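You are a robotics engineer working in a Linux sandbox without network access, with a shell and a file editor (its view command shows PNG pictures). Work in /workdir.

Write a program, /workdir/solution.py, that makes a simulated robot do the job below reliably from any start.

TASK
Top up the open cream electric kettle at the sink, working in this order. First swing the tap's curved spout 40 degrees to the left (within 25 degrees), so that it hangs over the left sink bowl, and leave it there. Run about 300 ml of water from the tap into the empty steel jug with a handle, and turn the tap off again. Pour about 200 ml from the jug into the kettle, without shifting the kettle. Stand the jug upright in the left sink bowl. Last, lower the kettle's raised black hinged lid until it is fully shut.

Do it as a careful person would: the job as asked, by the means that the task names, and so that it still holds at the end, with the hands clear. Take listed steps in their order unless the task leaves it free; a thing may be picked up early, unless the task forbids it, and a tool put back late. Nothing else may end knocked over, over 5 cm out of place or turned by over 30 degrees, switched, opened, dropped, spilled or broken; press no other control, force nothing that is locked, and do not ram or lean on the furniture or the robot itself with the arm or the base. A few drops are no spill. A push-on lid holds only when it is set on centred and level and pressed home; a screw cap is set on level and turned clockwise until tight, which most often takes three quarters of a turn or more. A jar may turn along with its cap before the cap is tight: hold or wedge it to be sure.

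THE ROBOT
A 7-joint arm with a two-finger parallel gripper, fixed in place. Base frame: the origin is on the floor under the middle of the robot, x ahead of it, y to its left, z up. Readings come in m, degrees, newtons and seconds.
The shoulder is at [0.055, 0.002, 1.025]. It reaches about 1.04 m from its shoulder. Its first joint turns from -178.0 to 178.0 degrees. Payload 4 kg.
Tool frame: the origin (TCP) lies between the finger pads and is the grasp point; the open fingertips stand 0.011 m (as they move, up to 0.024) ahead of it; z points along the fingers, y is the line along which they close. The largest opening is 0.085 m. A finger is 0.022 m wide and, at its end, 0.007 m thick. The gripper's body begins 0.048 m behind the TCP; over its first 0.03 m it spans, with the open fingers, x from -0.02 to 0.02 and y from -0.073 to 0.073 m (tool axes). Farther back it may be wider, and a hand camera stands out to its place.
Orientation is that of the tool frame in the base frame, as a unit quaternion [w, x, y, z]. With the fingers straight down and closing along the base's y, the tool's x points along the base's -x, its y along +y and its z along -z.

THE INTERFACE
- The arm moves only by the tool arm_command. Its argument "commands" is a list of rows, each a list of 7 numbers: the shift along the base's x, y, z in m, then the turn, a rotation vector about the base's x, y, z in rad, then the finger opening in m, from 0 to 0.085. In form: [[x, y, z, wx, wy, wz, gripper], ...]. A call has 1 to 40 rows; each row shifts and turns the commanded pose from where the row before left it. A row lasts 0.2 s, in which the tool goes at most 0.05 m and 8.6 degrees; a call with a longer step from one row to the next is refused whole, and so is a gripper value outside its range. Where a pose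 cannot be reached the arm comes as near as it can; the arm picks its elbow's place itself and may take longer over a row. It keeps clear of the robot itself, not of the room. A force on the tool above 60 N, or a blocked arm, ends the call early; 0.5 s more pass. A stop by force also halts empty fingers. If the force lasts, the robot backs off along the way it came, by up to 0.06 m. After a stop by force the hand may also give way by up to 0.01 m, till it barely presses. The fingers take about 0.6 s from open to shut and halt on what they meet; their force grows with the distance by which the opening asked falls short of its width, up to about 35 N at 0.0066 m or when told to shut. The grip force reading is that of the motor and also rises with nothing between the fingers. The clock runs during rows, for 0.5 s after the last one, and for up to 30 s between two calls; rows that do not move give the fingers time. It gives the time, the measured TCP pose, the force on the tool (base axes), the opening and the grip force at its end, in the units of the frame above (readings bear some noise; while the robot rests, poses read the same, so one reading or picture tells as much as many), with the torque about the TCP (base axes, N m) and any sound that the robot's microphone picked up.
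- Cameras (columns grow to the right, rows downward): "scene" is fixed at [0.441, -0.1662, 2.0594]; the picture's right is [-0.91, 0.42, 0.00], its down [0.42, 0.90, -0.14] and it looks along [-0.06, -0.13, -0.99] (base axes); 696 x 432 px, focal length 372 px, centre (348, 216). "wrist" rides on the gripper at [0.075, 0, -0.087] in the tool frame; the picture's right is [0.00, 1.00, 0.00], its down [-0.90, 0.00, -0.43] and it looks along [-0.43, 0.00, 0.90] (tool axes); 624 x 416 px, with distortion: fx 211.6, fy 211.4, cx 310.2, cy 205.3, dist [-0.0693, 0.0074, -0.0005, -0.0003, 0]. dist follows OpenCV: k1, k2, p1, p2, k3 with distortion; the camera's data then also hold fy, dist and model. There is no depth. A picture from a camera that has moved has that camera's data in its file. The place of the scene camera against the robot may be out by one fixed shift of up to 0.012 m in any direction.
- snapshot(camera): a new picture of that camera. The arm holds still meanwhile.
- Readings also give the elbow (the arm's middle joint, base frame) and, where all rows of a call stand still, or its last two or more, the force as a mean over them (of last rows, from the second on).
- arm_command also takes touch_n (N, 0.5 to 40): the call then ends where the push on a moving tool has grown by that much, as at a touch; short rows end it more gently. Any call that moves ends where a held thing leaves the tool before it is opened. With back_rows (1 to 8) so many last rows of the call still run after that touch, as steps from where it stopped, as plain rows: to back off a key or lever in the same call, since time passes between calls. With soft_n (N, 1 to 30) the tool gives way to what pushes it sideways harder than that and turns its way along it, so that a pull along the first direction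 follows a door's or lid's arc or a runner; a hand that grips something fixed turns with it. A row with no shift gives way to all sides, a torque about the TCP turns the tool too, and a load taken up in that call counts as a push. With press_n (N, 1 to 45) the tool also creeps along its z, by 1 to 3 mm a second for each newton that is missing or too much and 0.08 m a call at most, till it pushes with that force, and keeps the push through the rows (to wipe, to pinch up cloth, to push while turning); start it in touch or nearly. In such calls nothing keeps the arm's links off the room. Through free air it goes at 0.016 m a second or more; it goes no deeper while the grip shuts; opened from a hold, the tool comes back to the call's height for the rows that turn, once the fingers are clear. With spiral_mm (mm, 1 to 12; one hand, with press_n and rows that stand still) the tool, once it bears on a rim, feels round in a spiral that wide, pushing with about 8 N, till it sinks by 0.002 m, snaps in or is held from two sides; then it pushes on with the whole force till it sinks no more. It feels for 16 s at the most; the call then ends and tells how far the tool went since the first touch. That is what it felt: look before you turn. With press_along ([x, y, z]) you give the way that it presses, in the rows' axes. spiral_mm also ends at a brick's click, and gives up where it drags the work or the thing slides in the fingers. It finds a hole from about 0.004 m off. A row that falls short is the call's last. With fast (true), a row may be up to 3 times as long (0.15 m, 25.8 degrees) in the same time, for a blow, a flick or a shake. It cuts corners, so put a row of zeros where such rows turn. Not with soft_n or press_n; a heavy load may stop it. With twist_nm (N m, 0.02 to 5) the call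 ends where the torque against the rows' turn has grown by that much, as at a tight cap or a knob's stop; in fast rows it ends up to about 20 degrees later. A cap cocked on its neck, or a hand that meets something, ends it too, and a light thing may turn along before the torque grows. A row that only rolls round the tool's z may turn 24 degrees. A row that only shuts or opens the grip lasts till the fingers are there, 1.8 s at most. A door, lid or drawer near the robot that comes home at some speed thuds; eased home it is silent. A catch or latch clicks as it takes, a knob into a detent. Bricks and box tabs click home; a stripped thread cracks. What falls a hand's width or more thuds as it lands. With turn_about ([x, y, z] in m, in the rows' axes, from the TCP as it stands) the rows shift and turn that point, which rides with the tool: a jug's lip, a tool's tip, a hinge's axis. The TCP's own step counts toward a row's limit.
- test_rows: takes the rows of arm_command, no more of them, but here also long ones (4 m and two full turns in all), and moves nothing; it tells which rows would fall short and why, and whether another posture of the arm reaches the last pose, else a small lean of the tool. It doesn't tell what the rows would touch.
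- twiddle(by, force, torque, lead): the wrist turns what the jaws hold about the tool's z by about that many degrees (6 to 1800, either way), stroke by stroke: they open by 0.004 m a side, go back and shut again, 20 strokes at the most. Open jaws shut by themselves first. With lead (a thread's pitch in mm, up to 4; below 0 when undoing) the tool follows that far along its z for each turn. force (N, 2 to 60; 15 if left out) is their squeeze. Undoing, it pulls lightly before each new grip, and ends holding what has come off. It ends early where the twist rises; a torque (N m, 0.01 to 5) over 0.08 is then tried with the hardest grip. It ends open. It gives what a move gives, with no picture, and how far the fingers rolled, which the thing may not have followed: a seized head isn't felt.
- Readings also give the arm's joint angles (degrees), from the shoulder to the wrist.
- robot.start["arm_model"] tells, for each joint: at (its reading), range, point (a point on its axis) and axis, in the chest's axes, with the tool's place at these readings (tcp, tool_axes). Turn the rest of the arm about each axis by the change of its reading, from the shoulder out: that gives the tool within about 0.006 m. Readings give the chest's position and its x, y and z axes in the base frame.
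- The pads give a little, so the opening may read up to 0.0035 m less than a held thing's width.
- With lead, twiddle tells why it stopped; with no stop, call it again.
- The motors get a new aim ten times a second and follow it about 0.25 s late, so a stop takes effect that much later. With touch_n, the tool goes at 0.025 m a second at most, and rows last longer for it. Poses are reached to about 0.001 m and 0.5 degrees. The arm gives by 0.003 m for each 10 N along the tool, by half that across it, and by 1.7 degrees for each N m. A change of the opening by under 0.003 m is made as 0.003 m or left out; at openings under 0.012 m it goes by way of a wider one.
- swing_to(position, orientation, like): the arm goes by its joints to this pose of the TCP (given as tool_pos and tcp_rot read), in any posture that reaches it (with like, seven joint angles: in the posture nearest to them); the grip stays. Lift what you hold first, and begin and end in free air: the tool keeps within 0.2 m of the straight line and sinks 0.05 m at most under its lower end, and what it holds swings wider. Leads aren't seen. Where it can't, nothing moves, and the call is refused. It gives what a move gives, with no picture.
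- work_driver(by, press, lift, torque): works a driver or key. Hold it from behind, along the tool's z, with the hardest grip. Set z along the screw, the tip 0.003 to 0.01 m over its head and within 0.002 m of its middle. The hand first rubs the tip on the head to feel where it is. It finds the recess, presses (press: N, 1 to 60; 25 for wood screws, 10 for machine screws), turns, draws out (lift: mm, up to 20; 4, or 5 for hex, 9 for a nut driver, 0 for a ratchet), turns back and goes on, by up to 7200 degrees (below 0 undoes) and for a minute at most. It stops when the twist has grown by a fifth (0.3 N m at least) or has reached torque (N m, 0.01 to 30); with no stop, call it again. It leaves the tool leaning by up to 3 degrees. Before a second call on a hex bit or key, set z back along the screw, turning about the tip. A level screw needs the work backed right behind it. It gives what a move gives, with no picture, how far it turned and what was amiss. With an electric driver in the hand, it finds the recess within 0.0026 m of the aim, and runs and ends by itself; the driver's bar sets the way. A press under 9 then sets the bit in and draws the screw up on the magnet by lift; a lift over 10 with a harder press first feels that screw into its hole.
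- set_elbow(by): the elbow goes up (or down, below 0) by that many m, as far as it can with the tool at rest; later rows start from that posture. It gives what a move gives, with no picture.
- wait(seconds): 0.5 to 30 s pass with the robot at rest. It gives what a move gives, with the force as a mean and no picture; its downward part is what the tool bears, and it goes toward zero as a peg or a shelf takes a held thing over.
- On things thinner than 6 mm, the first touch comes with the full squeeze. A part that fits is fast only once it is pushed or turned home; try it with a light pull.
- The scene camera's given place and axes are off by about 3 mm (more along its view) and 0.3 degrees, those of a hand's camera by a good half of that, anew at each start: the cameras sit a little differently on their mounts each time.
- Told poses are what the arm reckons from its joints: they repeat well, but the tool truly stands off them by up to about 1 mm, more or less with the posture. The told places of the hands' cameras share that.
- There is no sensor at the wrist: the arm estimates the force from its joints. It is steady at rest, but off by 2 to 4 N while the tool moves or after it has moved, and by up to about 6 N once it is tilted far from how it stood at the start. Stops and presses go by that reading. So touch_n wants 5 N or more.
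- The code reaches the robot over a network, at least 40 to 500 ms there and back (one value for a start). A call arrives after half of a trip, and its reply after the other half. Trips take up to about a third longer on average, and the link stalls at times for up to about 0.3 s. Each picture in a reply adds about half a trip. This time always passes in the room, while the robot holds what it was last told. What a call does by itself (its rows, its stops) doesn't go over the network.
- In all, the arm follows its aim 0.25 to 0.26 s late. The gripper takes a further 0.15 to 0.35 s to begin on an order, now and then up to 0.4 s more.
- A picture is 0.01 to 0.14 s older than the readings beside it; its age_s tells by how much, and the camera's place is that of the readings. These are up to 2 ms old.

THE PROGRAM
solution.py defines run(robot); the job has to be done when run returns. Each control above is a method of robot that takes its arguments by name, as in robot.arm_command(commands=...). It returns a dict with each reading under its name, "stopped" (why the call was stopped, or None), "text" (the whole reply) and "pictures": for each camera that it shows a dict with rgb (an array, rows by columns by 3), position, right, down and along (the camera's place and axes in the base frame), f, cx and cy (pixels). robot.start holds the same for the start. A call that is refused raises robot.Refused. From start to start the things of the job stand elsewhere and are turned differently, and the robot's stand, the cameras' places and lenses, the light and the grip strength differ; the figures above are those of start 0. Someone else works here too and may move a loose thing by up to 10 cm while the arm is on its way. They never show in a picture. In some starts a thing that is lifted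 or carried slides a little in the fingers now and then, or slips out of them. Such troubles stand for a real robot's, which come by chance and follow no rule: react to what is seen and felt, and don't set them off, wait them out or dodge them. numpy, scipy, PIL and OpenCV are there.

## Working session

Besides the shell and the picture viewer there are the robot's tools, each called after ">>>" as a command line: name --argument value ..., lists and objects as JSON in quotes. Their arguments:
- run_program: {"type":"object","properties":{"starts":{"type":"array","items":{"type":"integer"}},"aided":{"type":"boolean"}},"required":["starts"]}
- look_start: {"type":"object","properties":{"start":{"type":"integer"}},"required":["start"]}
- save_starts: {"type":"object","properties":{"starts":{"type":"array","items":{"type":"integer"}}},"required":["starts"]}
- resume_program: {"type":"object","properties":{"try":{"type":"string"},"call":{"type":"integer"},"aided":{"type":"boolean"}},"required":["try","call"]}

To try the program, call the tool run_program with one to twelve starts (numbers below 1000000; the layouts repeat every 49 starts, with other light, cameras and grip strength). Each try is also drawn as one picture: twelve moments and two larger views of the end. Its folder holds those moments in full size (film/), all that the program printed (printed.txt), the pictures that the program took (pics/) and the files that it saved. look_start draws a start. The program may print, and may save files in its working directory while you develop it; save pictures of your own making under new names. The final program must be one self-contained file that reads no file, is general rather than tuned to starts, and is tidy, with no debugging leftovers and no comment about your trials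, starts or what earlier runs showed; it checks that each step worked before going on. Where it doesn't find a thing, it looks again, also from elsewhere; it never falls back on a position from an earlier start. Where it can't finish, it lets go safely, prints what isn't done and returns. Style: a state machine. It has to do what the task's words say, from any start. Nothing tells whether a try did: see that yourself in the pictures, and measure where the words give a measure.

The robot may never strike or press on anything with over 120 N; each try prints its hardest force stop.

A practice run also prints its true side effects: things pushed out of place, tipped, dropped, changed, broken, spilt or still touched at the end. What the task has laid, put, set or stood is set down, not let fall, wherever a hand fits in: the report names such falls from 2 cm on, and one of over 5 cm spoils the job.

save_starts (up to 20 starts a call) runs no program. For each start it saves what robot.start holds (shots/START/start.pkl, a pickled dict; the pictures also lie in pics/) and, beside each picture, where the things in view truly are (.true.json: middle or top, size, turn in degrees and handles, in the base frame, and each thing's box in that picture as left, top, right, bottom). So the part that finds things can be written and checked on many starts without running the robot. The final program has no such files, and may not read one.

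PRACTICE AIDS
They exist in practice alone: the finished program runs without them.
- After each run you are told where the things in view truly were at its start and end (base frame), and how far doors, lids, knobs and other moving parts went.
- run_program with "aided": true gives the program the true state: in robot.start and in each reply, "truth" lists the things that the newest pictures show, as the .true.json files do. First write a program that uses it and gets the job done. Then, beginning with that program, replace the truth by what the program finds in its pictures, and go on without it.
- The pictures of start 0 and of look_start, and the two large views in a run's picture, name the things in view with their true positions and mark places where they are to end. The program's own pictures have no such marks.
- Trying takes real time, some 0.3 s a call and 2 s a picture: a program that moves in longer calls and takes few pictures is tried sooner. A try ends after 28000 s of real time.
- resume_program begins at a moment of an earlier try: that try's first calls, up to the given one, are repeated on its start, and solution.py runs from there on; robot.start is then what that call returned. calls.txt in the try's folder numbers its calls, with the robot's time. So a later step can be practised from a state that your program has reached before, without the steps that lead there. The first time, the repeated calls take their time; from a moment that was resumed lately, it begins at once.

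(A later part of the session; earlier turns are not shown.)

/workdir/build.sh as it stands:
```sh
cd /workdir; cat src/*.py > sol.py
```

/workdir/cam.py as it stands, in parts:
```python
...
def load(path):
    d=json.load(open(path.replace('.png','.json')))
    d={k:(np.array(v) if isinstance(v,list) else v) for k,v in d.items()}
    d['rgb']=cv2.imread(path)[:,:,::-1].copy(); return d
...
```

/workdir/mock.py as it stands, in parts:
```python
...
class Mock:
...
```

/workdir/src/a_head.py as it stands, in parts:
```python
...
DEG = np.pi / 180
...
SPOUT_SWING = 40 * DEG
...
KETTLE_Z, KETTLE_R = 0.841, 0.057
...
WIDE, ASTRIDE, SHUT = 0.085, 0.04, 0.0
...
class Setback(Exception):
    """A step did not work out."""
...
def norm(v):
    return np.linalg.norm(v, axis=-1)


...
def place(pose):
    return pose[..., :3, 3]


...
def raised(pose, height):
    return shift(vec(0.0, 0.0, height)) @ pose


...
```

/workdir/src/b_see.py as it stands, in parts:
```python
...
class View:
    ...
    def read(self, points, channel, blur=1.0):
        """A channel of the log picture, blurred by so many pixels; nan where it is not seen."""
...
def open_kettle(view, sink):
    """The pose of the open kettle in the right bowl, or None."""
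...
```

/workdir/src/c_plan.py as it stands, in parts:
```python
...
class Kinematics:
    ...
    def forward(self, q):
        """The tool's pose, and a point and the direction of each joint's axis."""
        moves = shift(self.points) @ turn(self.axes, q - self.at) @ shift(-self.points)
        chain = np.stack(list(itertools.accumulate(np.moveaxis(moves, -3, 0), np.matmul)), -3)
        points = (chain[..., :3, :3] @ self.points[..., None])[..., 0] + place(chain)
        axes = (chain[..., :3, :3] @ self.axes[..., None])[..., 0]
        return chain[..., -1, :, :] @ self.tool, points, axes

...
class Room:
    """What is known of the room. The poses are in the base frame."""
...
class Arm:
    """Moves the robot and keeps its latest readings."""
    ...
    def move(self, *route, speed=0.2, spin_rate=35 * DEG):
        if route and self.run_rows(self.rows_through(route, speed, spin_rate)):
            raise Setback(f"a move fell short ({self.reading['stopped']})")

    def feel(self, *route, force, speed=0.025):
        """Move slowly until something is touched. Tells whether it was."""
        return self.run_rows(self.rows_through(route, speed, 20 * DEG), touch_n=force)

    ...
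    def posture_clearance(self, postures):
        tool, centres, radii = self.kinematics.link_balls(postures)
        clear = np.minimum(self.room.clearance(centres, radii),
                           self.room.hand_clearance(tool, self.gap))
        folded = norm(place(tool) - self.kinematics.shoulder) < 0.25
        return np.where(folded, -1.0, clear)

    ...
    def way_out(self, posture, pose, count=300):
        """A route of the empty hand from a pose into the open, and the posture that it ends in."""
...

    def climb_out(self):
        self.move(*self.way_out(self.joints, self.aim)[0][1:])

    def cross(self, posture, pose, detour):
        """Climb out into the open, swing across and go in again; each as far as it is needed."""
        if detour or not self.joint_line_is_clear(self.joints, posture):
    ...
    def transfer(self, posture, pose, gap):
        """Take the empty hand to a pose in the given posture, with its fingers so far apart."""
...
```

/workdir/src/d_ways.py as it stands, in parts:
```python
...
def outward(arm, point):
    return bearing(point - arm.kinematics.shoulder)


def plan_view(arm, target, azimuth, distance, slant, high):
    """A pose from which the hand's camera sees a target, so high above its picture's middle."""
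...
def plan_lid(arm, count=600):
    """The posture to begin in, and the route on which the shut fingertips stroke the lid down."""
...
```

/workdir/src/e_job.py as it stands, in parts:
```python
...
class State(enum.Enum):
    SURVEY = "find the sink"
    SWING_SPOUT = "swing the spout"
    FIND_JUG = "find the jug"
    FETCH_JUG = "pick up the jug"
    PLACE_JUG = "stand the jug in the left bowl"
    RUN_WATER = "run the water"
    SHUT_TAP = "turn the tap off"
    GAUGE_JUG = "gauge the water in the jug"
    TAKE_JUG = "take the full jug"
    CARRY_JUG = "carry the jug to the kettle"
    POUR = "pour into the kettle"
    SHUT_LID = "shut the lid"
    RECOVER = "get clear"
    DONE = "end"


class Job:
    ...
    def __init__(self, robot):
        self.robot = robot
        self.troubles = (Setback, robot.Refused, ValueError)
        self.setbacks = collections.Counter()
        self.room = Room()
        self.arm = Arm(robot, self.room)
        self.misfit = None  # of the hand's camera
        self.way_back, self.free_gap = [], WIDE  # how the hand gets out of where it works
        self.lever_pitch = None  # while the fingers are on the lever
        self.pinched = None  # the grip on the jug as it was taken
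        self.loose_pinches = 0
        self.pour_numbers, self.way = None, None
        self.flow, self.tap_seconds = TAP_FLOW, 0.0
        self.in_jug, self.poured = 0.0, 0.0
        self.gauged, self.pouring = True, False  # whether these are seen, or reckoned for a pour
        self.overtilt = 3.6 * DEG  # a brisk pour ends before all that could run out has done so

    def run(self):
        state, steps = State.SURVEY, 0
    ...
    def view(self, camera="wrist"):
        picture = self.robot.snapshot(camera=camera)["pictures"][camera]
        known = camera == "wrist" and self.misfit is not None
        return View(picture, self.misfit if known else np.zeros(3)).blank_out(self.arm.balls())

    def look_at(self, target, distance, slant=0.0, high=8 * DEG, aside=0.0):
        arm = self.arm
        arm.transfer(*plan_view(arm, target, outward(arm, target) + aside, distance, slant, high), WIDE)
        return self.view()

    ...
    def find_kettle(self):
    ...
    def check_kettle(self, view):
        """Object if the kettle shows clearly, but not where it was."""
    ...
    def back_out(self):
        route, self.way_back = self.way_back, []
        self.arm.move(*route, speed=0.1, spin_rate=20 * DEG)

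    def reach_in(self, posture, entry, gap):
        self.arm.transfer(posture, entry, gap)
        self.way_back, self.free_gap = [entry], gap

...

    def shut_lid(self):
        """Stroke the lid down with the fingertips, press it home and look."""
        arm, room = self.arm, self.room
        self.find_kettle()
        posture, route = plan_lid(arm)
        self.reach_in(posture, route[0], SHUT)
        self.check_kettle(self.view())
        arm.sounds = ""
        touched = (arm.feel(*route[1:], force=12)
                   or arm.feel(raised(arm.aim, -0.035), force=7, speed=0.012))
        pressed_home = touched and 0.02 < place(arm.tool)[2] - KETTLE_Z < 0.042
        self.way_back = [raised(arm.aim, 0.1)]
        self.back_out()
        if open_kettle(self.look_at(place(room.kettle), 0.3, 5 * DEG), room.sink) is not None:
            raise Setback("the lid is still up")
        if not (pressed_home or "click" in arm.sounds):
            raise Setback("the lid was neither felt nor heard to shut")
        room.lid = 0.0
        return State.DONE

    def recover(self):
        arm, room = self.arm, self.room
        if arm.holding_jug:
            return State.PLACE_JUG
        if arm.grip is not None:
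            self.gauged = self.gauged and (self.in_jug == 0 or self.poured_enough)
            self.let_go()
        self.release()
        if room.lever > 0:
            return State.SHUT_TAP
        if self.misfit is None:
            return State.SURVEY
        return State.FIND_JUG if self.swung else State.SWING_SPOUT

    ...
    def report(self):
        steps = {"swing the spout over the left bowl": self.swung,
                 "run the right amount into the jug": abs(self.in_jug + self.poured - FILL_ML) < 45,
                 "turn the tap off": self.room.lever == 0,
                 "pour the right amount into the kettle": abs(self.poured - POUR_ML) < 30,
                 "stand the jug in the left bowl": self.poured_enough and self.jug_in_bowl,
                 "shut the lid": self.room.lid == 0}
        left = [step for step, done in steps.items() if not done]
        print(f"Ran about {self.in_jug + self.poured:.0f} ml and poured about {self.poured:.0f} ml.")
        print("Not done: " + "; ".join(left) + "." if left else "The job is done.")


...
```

```bash
cd /workdir; export OMP_NUM_THREADS=1 OPENBLAS_NUM_THREADS=1; python3 - <<'E'
def sub(f,a,b):
    s=open(f).read(); assert s.count(a)==1,(f,a,s.count(a)); open(f,'w').write(s.replace(a,b))
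J='src/e_job.py'; P='src/c_plan.py'; W='src/d_ways.py'; S='src/b_see.py'; H='src/a_head.py'
s=open(J).read(); a=s.index('    def shut_lid(self):'); b=s.index('    def recover(self):')
open(J,'w').write(s[:a]+'''    def shut_lid(self):
        """Stroke the lid down with the fingertips and press it home."""
        arm, room = self.arm, self.room
        with contextlib.suppress(Setback) if self.lid_stroked else contextlib.nullcontext():
            self.find_kettle()
        posture, route = plan_lid(arm)
        self.reach_in(posture, route[0], SHUT)
        self.check_kettle(self.view())
        self.lid_stroked, arm.sounds = True, ""
        touched = (arm.feel(*route[1:], force=12)
                   or arm.feel(raised(arm.aim, -0.035), force=7, speed=0.012))
        self.way_back = route[np.argmin(norm(place(np.array(route)) - place(arm.aim)))::-1]
        pressed_home = touched and 0.02 < place(arm.tool)[2] - KETTLE_Z < 0.042
        self.lid_shut = pressed_home or "click" in arm.sounds
        if not self.lid_shut:
            raise Setback("the lid was neither felt nor heard to shut")
        self.back_out()
        return State.CHECK_LID

    def check_lid(self):
        room = self.room
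        if open_kettle(self.look_at(place(room.kettle), 0.3, 5 * DEG), room.sink) is not None:
            self.lid_shut = False
            raise Setback("the lid is still up")
        return State.DONE

'''+s[b:])
sub(J,'''    SHUT_LID = "shut the lid"
''','''    SHUT_LID = "shut the lid"
    CHECK_LID = "look at the lid"
''')
sub(J,'''        self.overtilt = 3.6 * DEG  # a brisk pour ends before all that could run out has done so
''','''        self.overtilt = 3.6 * DEG  # a brisk pour ends before all that could run out has done so
        self.lid_stroked, self.lid_shut = False, False
''')
sub(J,'''        if self.misfit is None:
            return State.SURVEY
''','''        if self.lid_shut:
            return State.CHECK_LID
        if self.misfit is None:
            return State.SURVEY
''')
sub(J,'"shut the lid": self.room.lid == 0}','"shut the lid": self.lid_shut}')
sub(P,'''    def climb_out(self):
        self.move(*self.way_out(self.joints, self.aim)[0][1:])
''','''    def climb_out(self):
        """Take the hand into the open, if that can be done by straight moves."""
        with contextlib.suppress(NoWay):
            self.move(*self.way_out(self.joints, self.aim)[0][1:])
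''')
E
sh build.sh; cat > t25.py <<'E'
from ds import *
from mock import Mock
from logbot import read
for s in (308,314,316):
    r='/workdir/runs/028_start%d'%s; d=pickle.load(open(sorted(glob.glob(r+'/view_*.pkl'))[-1],'rb')); L=read(r)
    m=Mock(s%49); room=Room(); room.sink,room.jug,room.kettle=d['sink'],d['jug'],d['kettle']; room.swing=SPOUT_SWING
    m.q=np.radians(L[-1][3]['joint angles']); m.aim=m.k.forward(m.q)[0]; m.start=dict(m.start,**m.read()); m.arm=arm=Arm(m,room); arm.gap=SHUT
    print(s,arm.posture_clearance(m.q))
    t=place(room.kettle)
    try: arm.transfer(*plan_view(arm,t,outward(arm,t),0.3,5*DEG,8*DEG),WIDE); print('ok',m.least,m.sw)
    except Setback as e: print(e)
E
python3 t25.py
```

```text
308 0.041089110210688284
ok 0.04119339514742386 1
314 0.034569469671472355
ok 0.01689351051242627 1
316 0.029526787457692615
ok 0.0007585237884584917 1
```

```bash
cd /workdir; python3 - <<'E'
def sub(f,a,b):
    s=open(f).read(); assert s.count(a)==1,(f,a,s.count(a)); open(f,'w').write(s.replace(a,b))
J='src/e_job.py'
sub(J,'''        with contextlib.suppress(Setback) if self.lid_stroked else contextlib.nullcontext():
            self.find_kettle()
''','''        try:
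            self.find_kettle()
        except Setback:
            if not self.lid_stroked:
                raise
''')
E
sh build.sh; cp sol.py sol_run.py
```

```text
(no output)
```

>>> run_program --starts '[316,320,321,322,323,324,325,326,327,328,329,330]' --aided true

```text
start 316: the program ran to its end; ended at 363 s after 143 calls; force stops 0; side effects: none; picture: runs/029_start316/film.png
truly, at the start (base frame, m): tap spout middle [0.389, -0.584, 1.193], turned to 0.0 degrees (shut 0.0, open 75.0); steel jug middle [0.739, 0.009, 0.96], turned -132.0 degrees; kettle middle [0.215, -0.698, 0.743], turned 61.0 degrees; left sink bowl top [0.403, -0.311, 0.645], turned -135.0 degrees; kettle lid middle [0.225, -0.679, 0.901], turned to 81.8 degrees (shut 0.0, open 82.0); drain tray middle [0.785, -0.083, 0.923], turned -130.0 degrees; pastry brush middle [0.825, -0.179, 0.924], turned -52.0 degrees; teal tongs arm middle [0.752, -0.287, 1.048], turned to -3.0 degrees (shut -3.0, open 4.0); teal tongs middle [0.773, -0.291, 1.043], turned 158.0 degrees; melon baller middle [0.814, -0.273, 0.987], turned -112.0 degrees; serving spoon middle [0.834, -0.269, 1.012], turned -120.0 degrees; tongs arm middle [0.779, -0.324, 1.064], turned to -0.0 degrees (shut 0.0, open 20.0); nylon ladle middle [0.795, -0.319, 0.992], turned -55.0 degrees; enamel pot middle [0.915, -0.148, 0.966], turned -135.0 degrees; utensil pot middle [0.823, -0.302, 0.969], turned -136.0 degrees; steel tongs middle [0.748, -0.361, 1.056], turned -130.0 degrees
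truly, at the end (base frame, m): tap spout middle [0.45, -0.563, 1.193], turned to -40.0 degrees (shut 0.0, open 75.0); steel jug middle [0.439, -0.325, 0.695], turned -152.0 degrees; kettle middle [0.215, -0.698, 0.743], turned 61.0 degrees; left sink bowl top [0.403, -0.311, 0.645], turned -135.0 degrees; kettle lid middle [0.202, -0.723, 0.844], turned to -0.0 degrees (shut 0.0, open 82.0); tap lever middle [0.405, -0.641, 0.967], turned to -0.0 degrees (shut 0.0, open 50.0); washing-up liquid bottle middle [0.419, -0.765, 1.01], turned -129.0 degrees; bottle cap middle [0.419, -0.765, 1.13], turned -129.0 degrees; spray head middle [0.456, -0.433, 1.056], turned to 10.0 degrees (shut 0.0, open 30.0); kettle switch middle [0.312, -0.724, 0.667], turned to 0.0 degrees (shut 0.0, open 14.0)
truly, parts that move: tap spout turns from 0 (shut) to 75 (open) degrees: 0 at the start, -40.1 to 0 on the way, -40 at the end; kettle lid turns from 0 (shut) to 82 (open) degrees: 81.8 at the start, -0 to 81.8 on the way, -0 at the end; teal tongs arm turns from -3 (shut) to 4 (open) degrees: -3 at the start, -3 to -3 on the way, -3 at the end; tongs arm turns from 0 (shut) to 20 (open) degrees: -0 at the start, -0 to -0 on the way, -0 at the end; spray head turns from 0 (shut) to 30 (open) degrees: 10 at the start, 10 to 10 on the way, 10 at the end; tap lever turns from 0 (shut) to 50 (open) degrees: 0 at the start, 0 to 16.5 on the way, -0 at the end; kettle switch turns from 0 (shut) to 14 (open) degrees: 0 at the start, 0 to 0 on the way, 0 at the end
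Trying to stand the jug in the left bowl: a move fell short (stopped in row 6: the held thing left the tool; the commanded pose is now the measured one).
Ran about 289 ml and poured about 194 ml.
The job is done.

start 320: the program ran to its end; ended at 340 s after 117 calls; force stops 0; side effects: none; picture: runs/029_start320/film.png
truly, at the start (base frame, m): tap spout middle [0.46, -0.584, 1.193], turned to 0.0 degrees (shut 0.0, open 75.0); steel jug middle [0.741, 0.025, 0.96], turned -120.0 degrees; kettle middle [0.239, -0.63, 0.743], turned -132.0 degrees; left sink bowl top [0.474, -0.311, 0.645], turned -135.0 degrees; kettle lid middle [0.225, -0.647, 0.901], turned to 81.8 degrees (shut 0.0, open 82.0)
truly, at the end (base frame, m): tap spout middle [0.52, -0.563, 1.193], turned to -39.6 degrees (shut 0.0, open 75.0); steel jug middle [0.514, -0.336, 0.695], turned 164.0 degrees; kettle middle [0.239, -0.63, 0.743], turned -132.0 degrees; left sink bowl top [0.474, -0.311, 0.645], turned -135.0 degrees; kettle lid middle [0.258, -0.61, 0.844], turned to -0.0 degrees (shut 0.0, open 82.0); tap lever middle [0.476, -0.641, 0.967], turned to -0.0 degrees (shut 0.0, open 50.0); spray head middle [0.525, -0.433, 1.056], turned to 9.9 degrees (shut 0.0, open 30.0); washing-up liquid bottle middle [0.503, -0.751, 1.01], turned -129.0 degrees; bottle cap middle [0.503, -0.751, 1.13], turned -129.0 degrees; kettle switch middle [0.151, -0.584, 0.667], turned to 0.0 degrees (shut 0.0, open 14.0)
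truly, parts that move: tap spout turns from 0 (shut) to 75 (open) degrees: 0 at the start, -39.6 to 0.1 on the way, -39.6 at the end; kettle lid turns from 0 (shut) to 82 (open) degrees: 81.8 at the start, -0 to 81.8 on the way, -0 at the end; spray head turns from 0 (shut) to 30 (open) degrees: 10 at the start, 9.9 to 10 on the way, 9.9 at the end; tap lever turns from 0 (shut) to 50 (open) degrees: 0 at the start, 0 to 16.3 on the way, -0 at the end; teal tongs arm turns from -3 (shut) to 4 (open) degrees: -2.3 at the start, -2.3 to -2.3 on the way, -2.3 at the end; tongs arm turns from 0 (shut) to 20 (open) degrees: -0 at the start, -0 to -0 on the way, -0 at the end; kettle switch turns from 0 (shut) to 14 (open) degrees: 0 at the start, 0 to 0 on the way, 0 at the end
Ran about 292 ml and poured about 197 ml.
The job is done.

start 321: the program ran to its end; ended at 348 s after 120 calls; force stops 0; side effects: none; picture: runs/029_start321/film.png
truly, at the start (base frame, m): tap spout middle [0.495, -0.62, 1.193], turned to 0.0 degrees (shut 0.0, open 75.0); steel jug middle [0.744, -0.158, 0.96], turned -158.0 degrees; kettle middle [0.268, -0.767, 0.743], turned 1.0 degrees; left sink bowl top [0.509, -0.346, 0.645], turned -135.0 degrees; kettle lid middle [0.289, -0.766, 0.901], turned to 81.8 degrees (shut 0.0, open 82.0)
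truly, at the end (base frame, m): tap spout middle [0.555, -0.598, 1.193], turned to -39.4 degrees (shut 0.0, open 75.0); steel jug middle [0.543, -0.367, 0.695], turned -176.0 degrees; kettle middle [0.268, -0.767, 0.743], turned 1.0 degrees; left sink bowl top [0.509, -0.346, 0.645], turned -135.0 degrees; kettle lid middle [0.24, -0.767, 0.844], turned to -0.0 degrees (shut 0.0, open 82.0); tap lever middle [0.511, -0.676, 0.967], turned to -0.0 degrees (shut 0.0, open 50.0); washing-up liquid bottle middle [0.525, -0.8, 1.01], turned -129.0 degrees; bottle cap middle [0.525, -0.8, 1.13], turned -129.0 degrees; kettle switch middle [0.293, -0.863, 0.667], turned to 0.0 degrees (shut 0.0, open 14.0); spray head middle [0.559, -0.469, 1.056], turned to 9.9 degrees (shut 0.0, open 30.0)
truly, parts that move: tap spout turns from 0 (shut) to 75 (open) degrees: 0 at the start, -39.4 to 0.2 on the way, -39.4 at the end; kettle lid turns from 0 (shut) to 82 (open) degrees: 81.8 at the start, -0 to 81.8 on the way, -0 at the end; spray head turns from 0 (shut) to 30 (open) degrees: 10 at the start, 9.9 to 10 on the way, 9.9 at the end; tap lever turns from 0 (shut) to 50 (open) degrees: 0 at the start, 0 to 16.4 on the way, -0 at the end; teal tongs arm turns from -3 (shut) to 4 (open) degrees: -3 at the start, -3 to -3 on the way, -3 at the end; tongs arm turns from 0 (shut) to 20 (open) degrees: -0 at the start, -0 to -0 on the way, -0 at the end; kettle switch turns from 0 (shut) to 14 (open) degrees: 0 at the start, 0 to 0 on the way, 0 at the end
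Ran about 306 ml and poured about 194 ml.
The job is done.

start 322: the program ran to its end; ended at 367 s after 122 calls; force stops 0; side effects: none; picture: runs/029_start322/film.png
truly, at the start (base frame, m): tap spout middle [0.531, -0.584, 1.193], turned to 0.0 degrees (shut 0.0, open 75.0); steel jug middle [0.751, -0.094, 0.96], turned 106.0 degrees; kettle middle [0.2, -0.584, 0.743], turned -22.0 degrees; left sink bowl top [0.544, -0.311, 0.645], turned -135.0 degrees; kettle lid middle [0.22, -0.591, 0.901], turned to 81.8 degrees (shut 0.0, open 82.0)
truly, at the end (base frame, m): tap spout middle [0.591, -0.563, 1.193], turned to -39.5 degrees (shut 0.0, open 75.0); steel jug middle [0.564, -0.347, 0.695], turned 91.0 degrees; kettle middle [0.2, -0.584, 0.743], turned -22.0 degrees; left sink bowl top [0.544, -0.311, 0.645], turned -135.0 degrees; kettle lid middle [0.174, -0.573, 0.844], turned to -0.0 degrees (shut 0.0, open 82.0); kettle switch middle [0.186, -0.682, 0.667], turned to 0.0 degrees (shut 0.0, open 14.0); tap lever middle [0.546, -0.641, 0.967], turned to -0.0 degrees (shut 0.0, open 50.0); spray head middle [0.595, -0.433, 1.056], turned to 10.0 degrees (shut 0.0, open 30.0)
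truly, parts that move: tap spout turns from 0 (shut) to 75 (open) degrees: 0 at the start, -39.5 to 0 on the way, -39.5 at the end; kettle lid turns from 0 (shut) to 82 (open) degrees: 81.8 at the start, -0 to 81.8 on the way, -0 at the end; spray head turns from 0 (shut) to 30 (open) degrees: 10 at the start, 10 to 10 on the way, 10 at the end; tap lever turns from 0 (shut) to 50 (open) degrees: 0 at the start, 0 to 15.7 on the way, -0 at the end; teal tongs arm turns from -3 (shut) to 4 (open) degrees: -3 at the start, -3 to -3 on the way, -3 at the end; tongs arm turns from 0 (shut) to 20 (open) degrees: -0 at the start, -0 to -0 on the way, -0 at the end; kettle switch turns from 0 (shut) to 14 (open) degrees: 0 at the start, 0 to 0 on the way, 0 at the end
Ran about 308 ml and poured about 195 ml.
The job is done.

start 323: the program ran to its end; ended at 352 s after 123 calls; force stops 0; side effects: none; picture: runs/029_start323/film.png
truly, at the start (base frame, m): tap spout middle [0.425, -0.549, 1.193], turned to 0.0 degrees (shut 0.0, open 75.0); steel jug middle [0.737, 0.034, 0.96], turned -148.0 degrees; kettle middle [0.25, -0.685, 0.743], turned -118.0 degrees; left sink bowl top [0.438, -0.276, 0.645], turned -135.0 degrees; kettle lid middle [0.24, -0.705, 0.901], turned to 81.8 degrees (shut 0.0, open 82.0)
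truly, at the end (base frame, m): tap spout middle [0.485, -0.528, 1.193], turned to -39.8 degrees (shut 0.0, open 75.0); steel jug middle [0.476, -0.299, 0.695], turned 175.0 degrees; kettle middle [0.25, -0.685, 0.743], turned -118.0 degrees; left sink bowl top [0.438, -0.276, 0.645], turned -135.0 degrees; kettle lid middle [0.263, -0.661, 0.844], turned to -0.0 degrees (shut 0.0, open 82.0); tap lever middle [0.44, -0.606, 0.967], turned to -0.0 degrees (shut 0.0, open 50.0); washing-up liquid bottle middle [0.465, -0.718, 1.01], turned -129.0 degrees; bottle cap middle [0.465, -0.718, 1.13], turned -129.0 degrees; spray head middle [0.49, -0.398, 1.056], turned to 10.0 degrees (shut 0.0, open 30.0); kettle switch middle [0.153, -0.661, 0.667], turned to 0.0 degrees (shut 0.0, open 14.0)
truly, parts that move: tap spout turns from 0 (shut) to 75 (open) degrees: 0 at the start, -39.8 to 0.5 on the way, -39.8 at the end; kettle lid turns from 0 (shut) to 82 (open) degrees: 81.8 at the start, -0 to 81.8 on the way, -0 at the end; spray head turns from 0 (shut) to 30 (open) degrees: 10 at the start, 10 to 10 on the way, 10 at the end; teal tongs arm turns from -3 (shut) to 4 (open) degrees: -3 at the start, -3 to -3 on the way, -3 at the end; tap lever turns from 0 (shut) to 50 (open) degrees: 0 at the start, 0 to 17.2 on the way, -0 at the end; tongs arm turns from 0 (shut) to 20 (open) degrees: -0 at the start, -0 to -0 on the way, -0 at the end; kettle switch turns from 0 (shut) to 14 (open) degrees: 0 at the start, 0 to 0 on the way, 0 at the end
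Ran about 312 ml and poured about 196 ml.
The job is done.

start 324: the program ran to its end; ended at 322 s after 123 calls; force stops 0; side effects: none; picture: runs/029_start324/film.png
truly, at the start (base frame, m): tap spout middle [0.389, -0.584, 1.193], turned to 0.0 degrees (shut 0.0, open 75.0); steel jug middle [0.683, -0.052, 0.96], turned -93.0 degrees; kettle middle [0.147, -0.746, 0.743], turned -156.0 degrees; left sink bowl top [0.403, -0.311, 0.645], turned -135.0 degrees; kettle lid middle [0.127, -0.755, 0.901], turned to 81.8 degrees (shut 0.0, open 82.0); drain tray middle [0.741, -0.126, 0.923], turned -130.0 degrees
truly, at the end (base frame, m): tap spout middle [0.45, -0.563, 1.193], turned to -39.9 degrees (shut 0.0, open 75.0); steel jug middle [0.441, -0.329, 0.695], turned 178.0 degrees; kettle middle [0.147, -0.746, 0.743], turned -156.0 degrees; left sink bowl top [0.403, -0.311, 0.645], turned -135.0 degrees; kettle lid middle [0.172, -0.734, 0.844], turned to -0.0 degrees (shut 0.0, open 82.0); tap lever middle [0.405, -0.641, 0.967], turned to -0.0 degrees (shut 0.0, open 50.0); washing-up liquid bottle middle [0.376, -0.808, 1.01], turned -129.0 degrees; bottle cap middle [0.376, -0.808, 1.13], turned -129.0 degrees; kettle switch middle [0.085, -0.668, 0.667], turned to 0.0 degrees (shut 0.0, open 14.0); spray head middle [0.455, -0.433, 1.056], turned to 9.9 degrees (shut 0.0, open 30.0)
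truly, parts that move: tap spout turns from 0 (shut) to 75 (open) degrees: 0 at the start, -39.9 to 0.1 on the way, -39.9 at the end; kettle lid turns from 0 (shut) to 82 (open) degrees: 81.8 at the start, -0 to 81.8 on the way, -0 at the end; spray head turns from 0 (shut) to 30 (open) degrees: 10 at the start, 9.9 to 10 on the way, 9.9 at the end; teal tongs arm turns from -3 (shut) to 4 (open) degrees: -3 at the start, -3 to -3 on the way, -3 at the end; tap lever turns from 0 (shut) to 50 (open) degrees: 0 at the start, 0 to 16.6 on the way, -0 at the end; tongs arm turns from 0 (shut) to 20 (open) degrees: -0 at the start, -0 to -0 on the way, -0 at the end; kettle switch turns from 0 (shut) to 14 (open) degrees: 0 at the start, 0 to 0 on the way, 0 at the end
Ran about 295 ml and poured about 196 ml.
The job is done.

start 325: the program ran to its end; ended at 361 s after 130 calls; force stops 0; side effects: none; picture: runs/029_start325/film.png
truly, at the start (base frame, m): tap spout middle [0.425, -0.549, 1.193], turned to 0.0 degrees (shut 0.0, open 75.0); steel jug middle [0.621, -0.083, 0.96], turned -137.0 degrees; kettle middle [0.112, -0.553, 0.743], turned -98.0 degrees; left sink bowl top [0.438, -0.276, 0.645], turned -135.0 degrees; kettle lid middle [0.109, -0.575, 0.901], turned to 81.8 degrees (shut 0.0, open 82.0)
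truly, at the end (base frame, m): tap spout middle [0.485, -0.528, 1.193], turned to -40.0 degrees (shut 0.0, open 75.0); steel jug middle [0.479, -0.294, 0.695], turned -176.0 degrees; kettle middle [0.112, -0.553, 0.743], turned -98.0 degrees; left sink bowl top [0.438, -0.276, 0.645], turned -135.0 degrees; kettle lid middle [0.116, -0.525, 0.844], turned to -0.0 degrees (shut 0.0, open 82.0); tap lever middle [0.44, -0.606, 0.967], turned to -0.0 degrees (shut 0.0, open 50.0); spray head middle [0.491, -0.398, 1.056], turned to 9.9 degrees (shut 0.0, open 30.0); kettle switch middle [0.013, -0.564, 0.667], turned to 0.0 degrees (shut 0.0, open 14.0); washing-up liquid bottle middle [0.411, -0.773, 1.01], turned -129.0 degrees; bottle cap middle [0.411, -0.773, 1.13], turned -129.0 degrees
truly, parts that move: tap spout turns from 0 (shut) to 75 (open) degrees: 0 at the start, -40 to 0 on the way, -40 at the end; kettle lid turns from 0 (shut) to 82 (open) degrees: 81.8 at the start, -0 to 81.8 on the way, -0 at the end; spray head turns from 0 (shut) to 30 (open) degrees: 10 at the start, 9.9 to 10 on the way, 9.9 at the end; teal tongs arm turns from -3 (shut) to 4 (open) degrees: -3 at the start, -3 to -3 on the way, -3 at the end; tongs arm turns from 0 (shut) to 20 (open) degrees: -0 at the start, -0 to -0 on the way, -0 at the end; tap lever turns from 0 (shut) to 50 (open) degrees: 0 at the start, 0 to 16.4 on the way, -0 at the end; kettle switch turns from 0 (shut) to 14 (open) degrees: 0 at the start, 0 to 0 on the way, 0 at the end
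Ran about 293 ml and poured about 207 ml.
The job is done.

start 326: the program ran to its end; ended at 317 s after 123 calls; force stops 0; side effects: none; picture: runs/029_start326/film.png
truly, at the start (base frame, m): tap spout middle [0.46, -0.655, 1.193], turned to 0.0 degrees (shut 0.0, open 75.0); steel jug middle [0.8, -0.097, 0.96], turned 134.0 degrees; kettle middle [0.11, -0.694, 0.743], turned 77.0 degrees; left sink bowl top [0.474, -0.382, 0.645], turned -135.0 degrees; kettle lid middle [0.114, -0.673, 0.901], turned to 81.8 degrees (shut 0.0, open 82.0)
truly, at the end (base frame, m): tap spout middle [0.521, -0.634, 1.193], turned to -40.1 degrees (shut 0.0, open 75.0); steel jug middle [0.472, -0.457, 0.695], turned 90.0 degrees; kettle middle [0.11, -0.694, 0.743], turned 77.0 degrees; left sink bowl top [0.474, -0.382, 0.645], turned -135.0 degrees; kettle lid middle [0.103, -0.721, 0.844], turned to -0.0 degrees (shut 0.0, open 82.0); kettle switch middle [0.209, -0.693, 0.667], turned to 0.0 degrees (shut 0.0, open 14.0); tap lever middle [0.476, -0.712, 0.967], turned to -0.0 degrees (shut 0.0, open 50.0); washing-up liquid bottle middle [0.503, -0.822, 1.01], turned -129.0 degrees; bottle cap middle [0.503, -0.822, 1.13], turned -129.0 degrees
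truly, parts that move: tap spout turns from 0 (shut) to 75 (open) degrees: 0 at the start, -40.2 to 0 on the way, -40.1 at the end; kettle lid turns from 0 (shut) to 82 (open) degrees: 81.8 at the start, -0 to 81.8 on the way, -0 at the end; teal tongs arm turns from -3 (shut) to 4 (open) degrees: -3 at the start, -3 to -3 on the way, -3 at the end; spray head turns from 0 (shut) to 30 (open) degrees: 10 at the start, 9.9 to 10 on the way, 9.9 at the end; tap lever turns from 0 (shut) to 50 (open) degrees: 0 at the start, 0 to 16.9 on the way, -0 at the end; tongs arm turns from 0 (shut) to 20 (open) degrees: -0 at the start, -0 to -0 on the way, -0 at the end; kettle switch turns from 0 (shut) to 14 (open) degrees: 0 at the start, 0 to 0 on the way, 0 at the end
Ran about 296 ml and poured about 205 ml.
The job is done.

start 327: the program ran to its end; ended at 434 s after 166 calls; force stops 0; side effects: none; picture: runs/029_start327/film.png
truly, at the start (base frame, m): tap spout middle [0.425, -0.62, 1.193], turned to 0.0 degrees (shut 0.0, open 75.0); steel jug middle [0.711, -0.06, 0.96], turned 50.0 degrees; kettle middle [0.132, -0.598, 0.743], turned -161.0 degrees; left sink bowl top [0.438, -0.346, 0.645], turned -135.0 degrees; kettle lid middle [0.112, -0.606, 0.901], turned to 81.8 degrees (shut 0.0, open 82.0)
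truly, at the end (base frame, m): tap spout middle [0.486, -0.598, 1.193], turned to -40.1 degrees (shut 0.0, open 75.0); steel jug middle [0.438, -0.363, 0.695], turned -9.0 degrees; kettle middle [0.132, -0.598, 0.743], turned -161.0 degrees; left sink bowl top [0.438, -0.346, 0.645], turned -135.0 degrees; kettle lid middle [0.159, -0.589, 0.844], turned to -0.0 degrees (shut 0.0, open 82.0); tap lever middle [0.44, -0.676, 0.967], turned to -0.0 degrees (shut 0.0, open 50.0); spray head middle [0.491, -0.469, 1.056], turned to 10.0 degrees (shut 0.0, open 30.0); kettle switch middle [0.078, -0.515, 0.667], turned to 0.0 degrees (shut 0.0, open 14.0); washing-up liquid bottle middle [0.412, -0.842, 1.01], turned -129.0 degrees; bottle cap middle [0.412, -0.842, 1.13], turned -129.0 degrees
truly, parts that move: tap spout turns from 0 (shut) to 75 (open) degrees: 0 at the start, -40.1 to 0 on the way, -40.1 at the end; kettle lid turns from 0 (shut) to 82 (open) degrees: 81.8 at the start, -0 to 81.8 on the way, -0 at the end; teal tongs arm turns from -3 (shut) to 4 (open) degrees: -3 at the start, -3 to -3 on the way, -3 at the end; spray head turns from 0 (shut) to 30 (open) degrees: 10 at the start, 10 to 10 on the way, 10 at the end; tongs arm turns from 0 (shut) to 20 (open) degrees: -0 at the start, -0 to -0 on the way, -0 at the end; tap lever turns from 0 (shut) to 50 (open) degrees: 0 at the start, 0 to 16.7 on the way, -0 at the end; kettle switch turns from 0 (shut) to 14 (open) degrees: 0 at the start, 0 to 0 on the way, 0 at the end
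Trying to take the full jug: the jug gives way in the fingers.
Ran about 294 ml and poured about 202 ml.
The job is done.

start 328: the program ran to its end; ended at 353 s after 127 calls; force stops 0; side effects: none; picture: runs/029_start328/film.png
truly, at the start (base frame, m): tap spout middle [0.688, -0.138, 1.193], turned to 0.0 degrees (shut 0.0, open 75.0); steel jug middle [0.521, 0.406, 0.96], turned -88.0 degrees; kettle middle [0.412, -0.385, 0.743], turned 56.0 degrees; left sink bowl top [0.505, 0.065, 0.645], turned -90.0 degrees; kettle lid middle [0.424, -0.367, 0.901], turned to 81.8 degrees (shut 0.0, open 82.0); spray head middle [0.56, -0.121, 1.056], turned to 10.0 degrees (shut 0.0, open 30.0); teal tongs arm middle [0.735, 0.263, 1.048], turned to -3.0 degrees (shut -3.0, open 4.0); teal tongs middle [0.752, 0.275, 1.042], turned -157.0 degrees; steel tongs middle [0.784, 0.208, 1.056], turned -84.0 degrees; tongs arm middle [0.78, 0.256, 1.064], turned to -0.0 degrees (shut 0.0, open 20.0); nylon ladle middle [0.788, 0.27, 0.992], turned -10.0 degrees; wooden spatula middle [0.828, 0.226, 1.102], turned -113.0 degrees; jar scraper middle [0.82, 0.27, 1.033], turned -94.0 degrees; melon baller middle [0.768, 0.317, 0.987], turned -66.0 degrees; tap lever middle [0.74, -0.167, 0.967], turned to 0.0 degrees (shut 0.0, open 50.0); serving spoon middle [0.779, 0.333, 1.012], turned -74.0 degrees
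truly, at the end (base frame, m): tap spout middle [0.716, -0.08, 1.193], turned to -40.1 degrees (shut 0.0, open 75.0); steel jug middle [0.565, 0.019, 0.695], turned 168.0 degrees; kettle middle [0.412, -0.385, 0.743], turned 56.0 degrees; left sink bowl top [0.505, 0.065, 0.645], turned -90.0 degrees; kettle lid middle [0.396, -0.408, 0.844], turned to -0.0 degrees (shut 0.0, open 82.0); kettle switch middle [0.506, -0.419, 0.667], turned to 0.0 degrees (shut 0.0, open 14.0); tap lever middle [0.74, -0.167, 0.967], turned to -0.0 degrees (shut 0.0, open 50.0)
truly, parts that move: tap spout turns from 0 (shut) to 75 (open) degrees: 0 at the start, -40.1 to 0 on the way, -40.1 at the end; kettle lid turns from 0 (shut) to 82 (open) degrees: 81.8 at the start, -0 to 81.8 on the way, -0 at the end; spray head turns from 0 (shut) to 30 (open) degrees: 10 at the start, 10 to 10 on the way, 10 at the end; teal tongs arm turns from -3 (shut) to 4 (open) degrees: -3 at the start, -3 to -3 on the way, -3 at the end; tongs arm turns from 0 (shut) to 20 (open) degrees: -0 at the start, -0 to -0 on the way, -0 at the end; tap lever turns from 0 (shut) to 50 (open) degrees: 0 at the start, 0 to 16.9 on the way, -0 at the end; kettle switch turns from 0 (shut) to 14 (open) degrees: 0 at the start, 0 to 0 on the way, 0 at the end
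Ran about 293 ml and poured about 214 ml.
The job is done.

start 329: the program ran to its end; ended at 303 s after 118 calls; force stops 0; side effects: none; picture: runs/029_start329/film.png
truly, at the start (base frame, m): tap spout middle [0.495, -0.549, 1.193], turned to 0.0 degrees (shut 0.0, open 75.0); steel jug middle [0.856, 0.087, 0.96], turned 14.0 degrees; kettle middle [0.149, -0.628, 0.743], turned 68.0 degrees; left sink bowl top [0.509, -0.276, 0.645], turned -135.0 degrees; kettle lid middle [0.157, -0.607, 0.901], turned to 81.9 degrees (shut 0.0, open 82.0)
truly, at the end (base frame, m): tap spout middle [0.556, -0.528, 1.193], turned to -39.8 degrees (shut 0.0, open 75.0); steel jug middle [0.51, -0.295, 0.695], turned -1.0 degrees; kettle middle [0.149, -0.628, 0.743], turned 68.0 degrees; left sink bowl top [0.509, -0.276, 0.645], turned -135.0 degrees; kettle lid middle [0.138, -0.654, 0.844], turned to -0.0 degrees (shut 0.0, open 82.0); kettle switch middle [0.248, -0.642, 0.667], turned to 0.0 degrees (shut 0.0, open 14.0); tap lever middle [0.511, -0.606, 0.967], turned to -0.0 degrees (shut 0.0, open 50.0); washing-up liquid bottle middle [0.528, -0.727, 1.01], turned -129.0 degrees; bottle cap middle [0.528, -0.727, 1.13], turned -129.0 degrees
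truly, parts that move: tap spout turns from 0 (shut) to 75 (open) degrees: 0 at the start, -39.8 to 0.2 on the way, -39.8 at the end; kettle lid turns from 0 (shut) to 82 (open) degrees: 81.9 at the start, -0 to 81.9 on the way, -0 at the end; spray head turns from 0 (shut) to 30 (open) degrees: 10 at the start, 9.9 to 10 on the way, 9.9 at the end; tap lever turns from 0 (shut) to 50 (open) degrees: 0 at the start, 0 to 16.6 on the way, -0 at the end; teal tongs arm turns from -3 (shut) to 4 (open) degrees: -3 at the start, -3 to -3 on the way, -3 at the end; tongs arm turns from 0 (shut) to 20 (open) degrees: -0 at the start, -0 to -0 on the way, -0 at the end; kettle switch turns from 0 (shut) to 14 (open) degrees: 0 at the start, 0 to 0 on the way, 0 at the end
Ran about 293 ml and poured about 198 ml.
The job is done.

start 330: the program ran to its end; ended at 348 s after 118 calls; force stops 0; side effects: none; picture: runs/029_start330/film.png
truly, at the start (base frame, m): tap spout middle [0.688, -0.088, 1.193], turned to 0.0 degrees (shut 0.0, open 75.0); steel jug middle [0.593, 0.367, 0.96], turned 2.0 degrees; kettle middle [0.624, -0.364, 0.743], turned 118.0 degrees; left sink bowl top [0.505, 0.115, 0.645], turned -90.0 degrees; kettle lid middle [0.614, -0.345, 0.901], turned to 81.8 degrees (shut 0.0, open 82.0); spray head middle [0.56, -0.071, 1.056], turned to 10.0 degrees (shut 0.0, open 30.0); tap lever middle [0.74, -0.117, 0.967], turned to 0.0 degrees (shut 0.0, open 50.0); bottle cap middle [0.837, -0.24, 1.13], turned -84.0 degrees; washing-up liquid bottle middle [0.837, -0.24, 1.01], turned -84.0 degrees
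truly, at the end (base frame, m): tap spout middle [0.716, -0.03, 1.193], turned to -40.1 degrees (shut 0.0, open 75.0); steel jug middle [0.518, 0.113, 0.695], turned 13.0 degrees; kettle middle [0.624, -0.364, 0.743], turned 118.0 degrees; left sink bowl top [0.505, 0.115, 0.645], turned -90.0 degrees; kettle lid middle [0.637, -0.389, 0.844], turned to -0.0 degrees (shut 0.0, open 82.0); washing-up liquid bottle middle [0.837, -0.24, 1.01], turned -84.0 degrees; tap lever middle [0.74, -0.117, 0.967], turned to -0.0 degrees (shut 0.0, open 50.0); bottle cap middle [0.837, -0.24, 1.13], turned -84.0 degrees; kettle switch middle [0.698, -0.298, 0.667], turned to 0.0 degrees (shut 0.0, open 14.0); spray head middle [0.629, 0.066, 1.056], turned to 9.9 degrees (shut 0.0, open 30.0)
truly, parts that move: tap spout turns from 0 (shut) to 75 (open) degrees: 0 at the start, -40.2 to 0 on the way, -40.1 at the end; kettle lid turns from 0 (shut) to 82 (open) degrees: 81.8 at the start, -0 to 81.8 on the way, -0 at the end; spray head turns from 0 (shut) to 30 (open) degrees: 10 at the start, 9.9 to 10 on the way, 9.9 at the end; tap lever turns from 0 (shut) to 50 (open) degrees: 0 at the start, 0 to 17.1 on the way, -0 at the end; teal tongs arm turns from -3 (shut) to 4 (open) degrees: -3 at the start, -3 to -3 on the way, -3 at the end; tongs arm turns from 0 (shut) to 20 (open) degrees: -0 at the start, -0 to -0 on the way, -0 at the end; kettle switch turns from 0 (shut) to 14 (open) degrees: 0 at the start, 0 to 0 on the way, 0 at the end
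Ran about 299 ml and poured about 194 ml.
The job is done.
```

```bash
cd /workdir && ls && cat build.sh && cat final.py && wc -l src/*
```

```text
__pycache__
aided.py
build.sh
cam.py
dev.py
dev_solution.py
devrun.py
devrun_plain.py
ds.py
exp_pour.py
exp_slide.py
fallback_026.py
final.py
final_solution.py
kin.py
logbot.py
mock.py
mont.py
pics
runs
shots
sol.py
sol_old.py
sol_run.py
solution.py
src
src_old
start0
t1.py
t10.py
t11.py
t12.py
t13.py
t14.py
t15.py
t16.py
t17.py
t18.py
t19.py
t2.py
t20.py
t21.py
t22.py
t23.py
t24.py
t25.py
t3.py
t4.py
t5.py
t6.py
t7.py
t8.py
t9.py
tab.py
v
cd /workdir; cat src/*.py > sol.py
import re
s=open('/workdir/sol.py').read()
s=s.replace("\n\ndef debug(*values):\n    pass\n","")
s=''.join(l for l in s.splitlines(True) if not re.match(r'\s*debug\(',l))
assert 'debug' not in s
open('/workdir/final_solution.py','w').write(s)
  223 src/a_head.py
  329 src/b_see.py
  488 src/c_plan.py
  299 src/d_ways.py
  537 src/e_job.py
 1876 total
```

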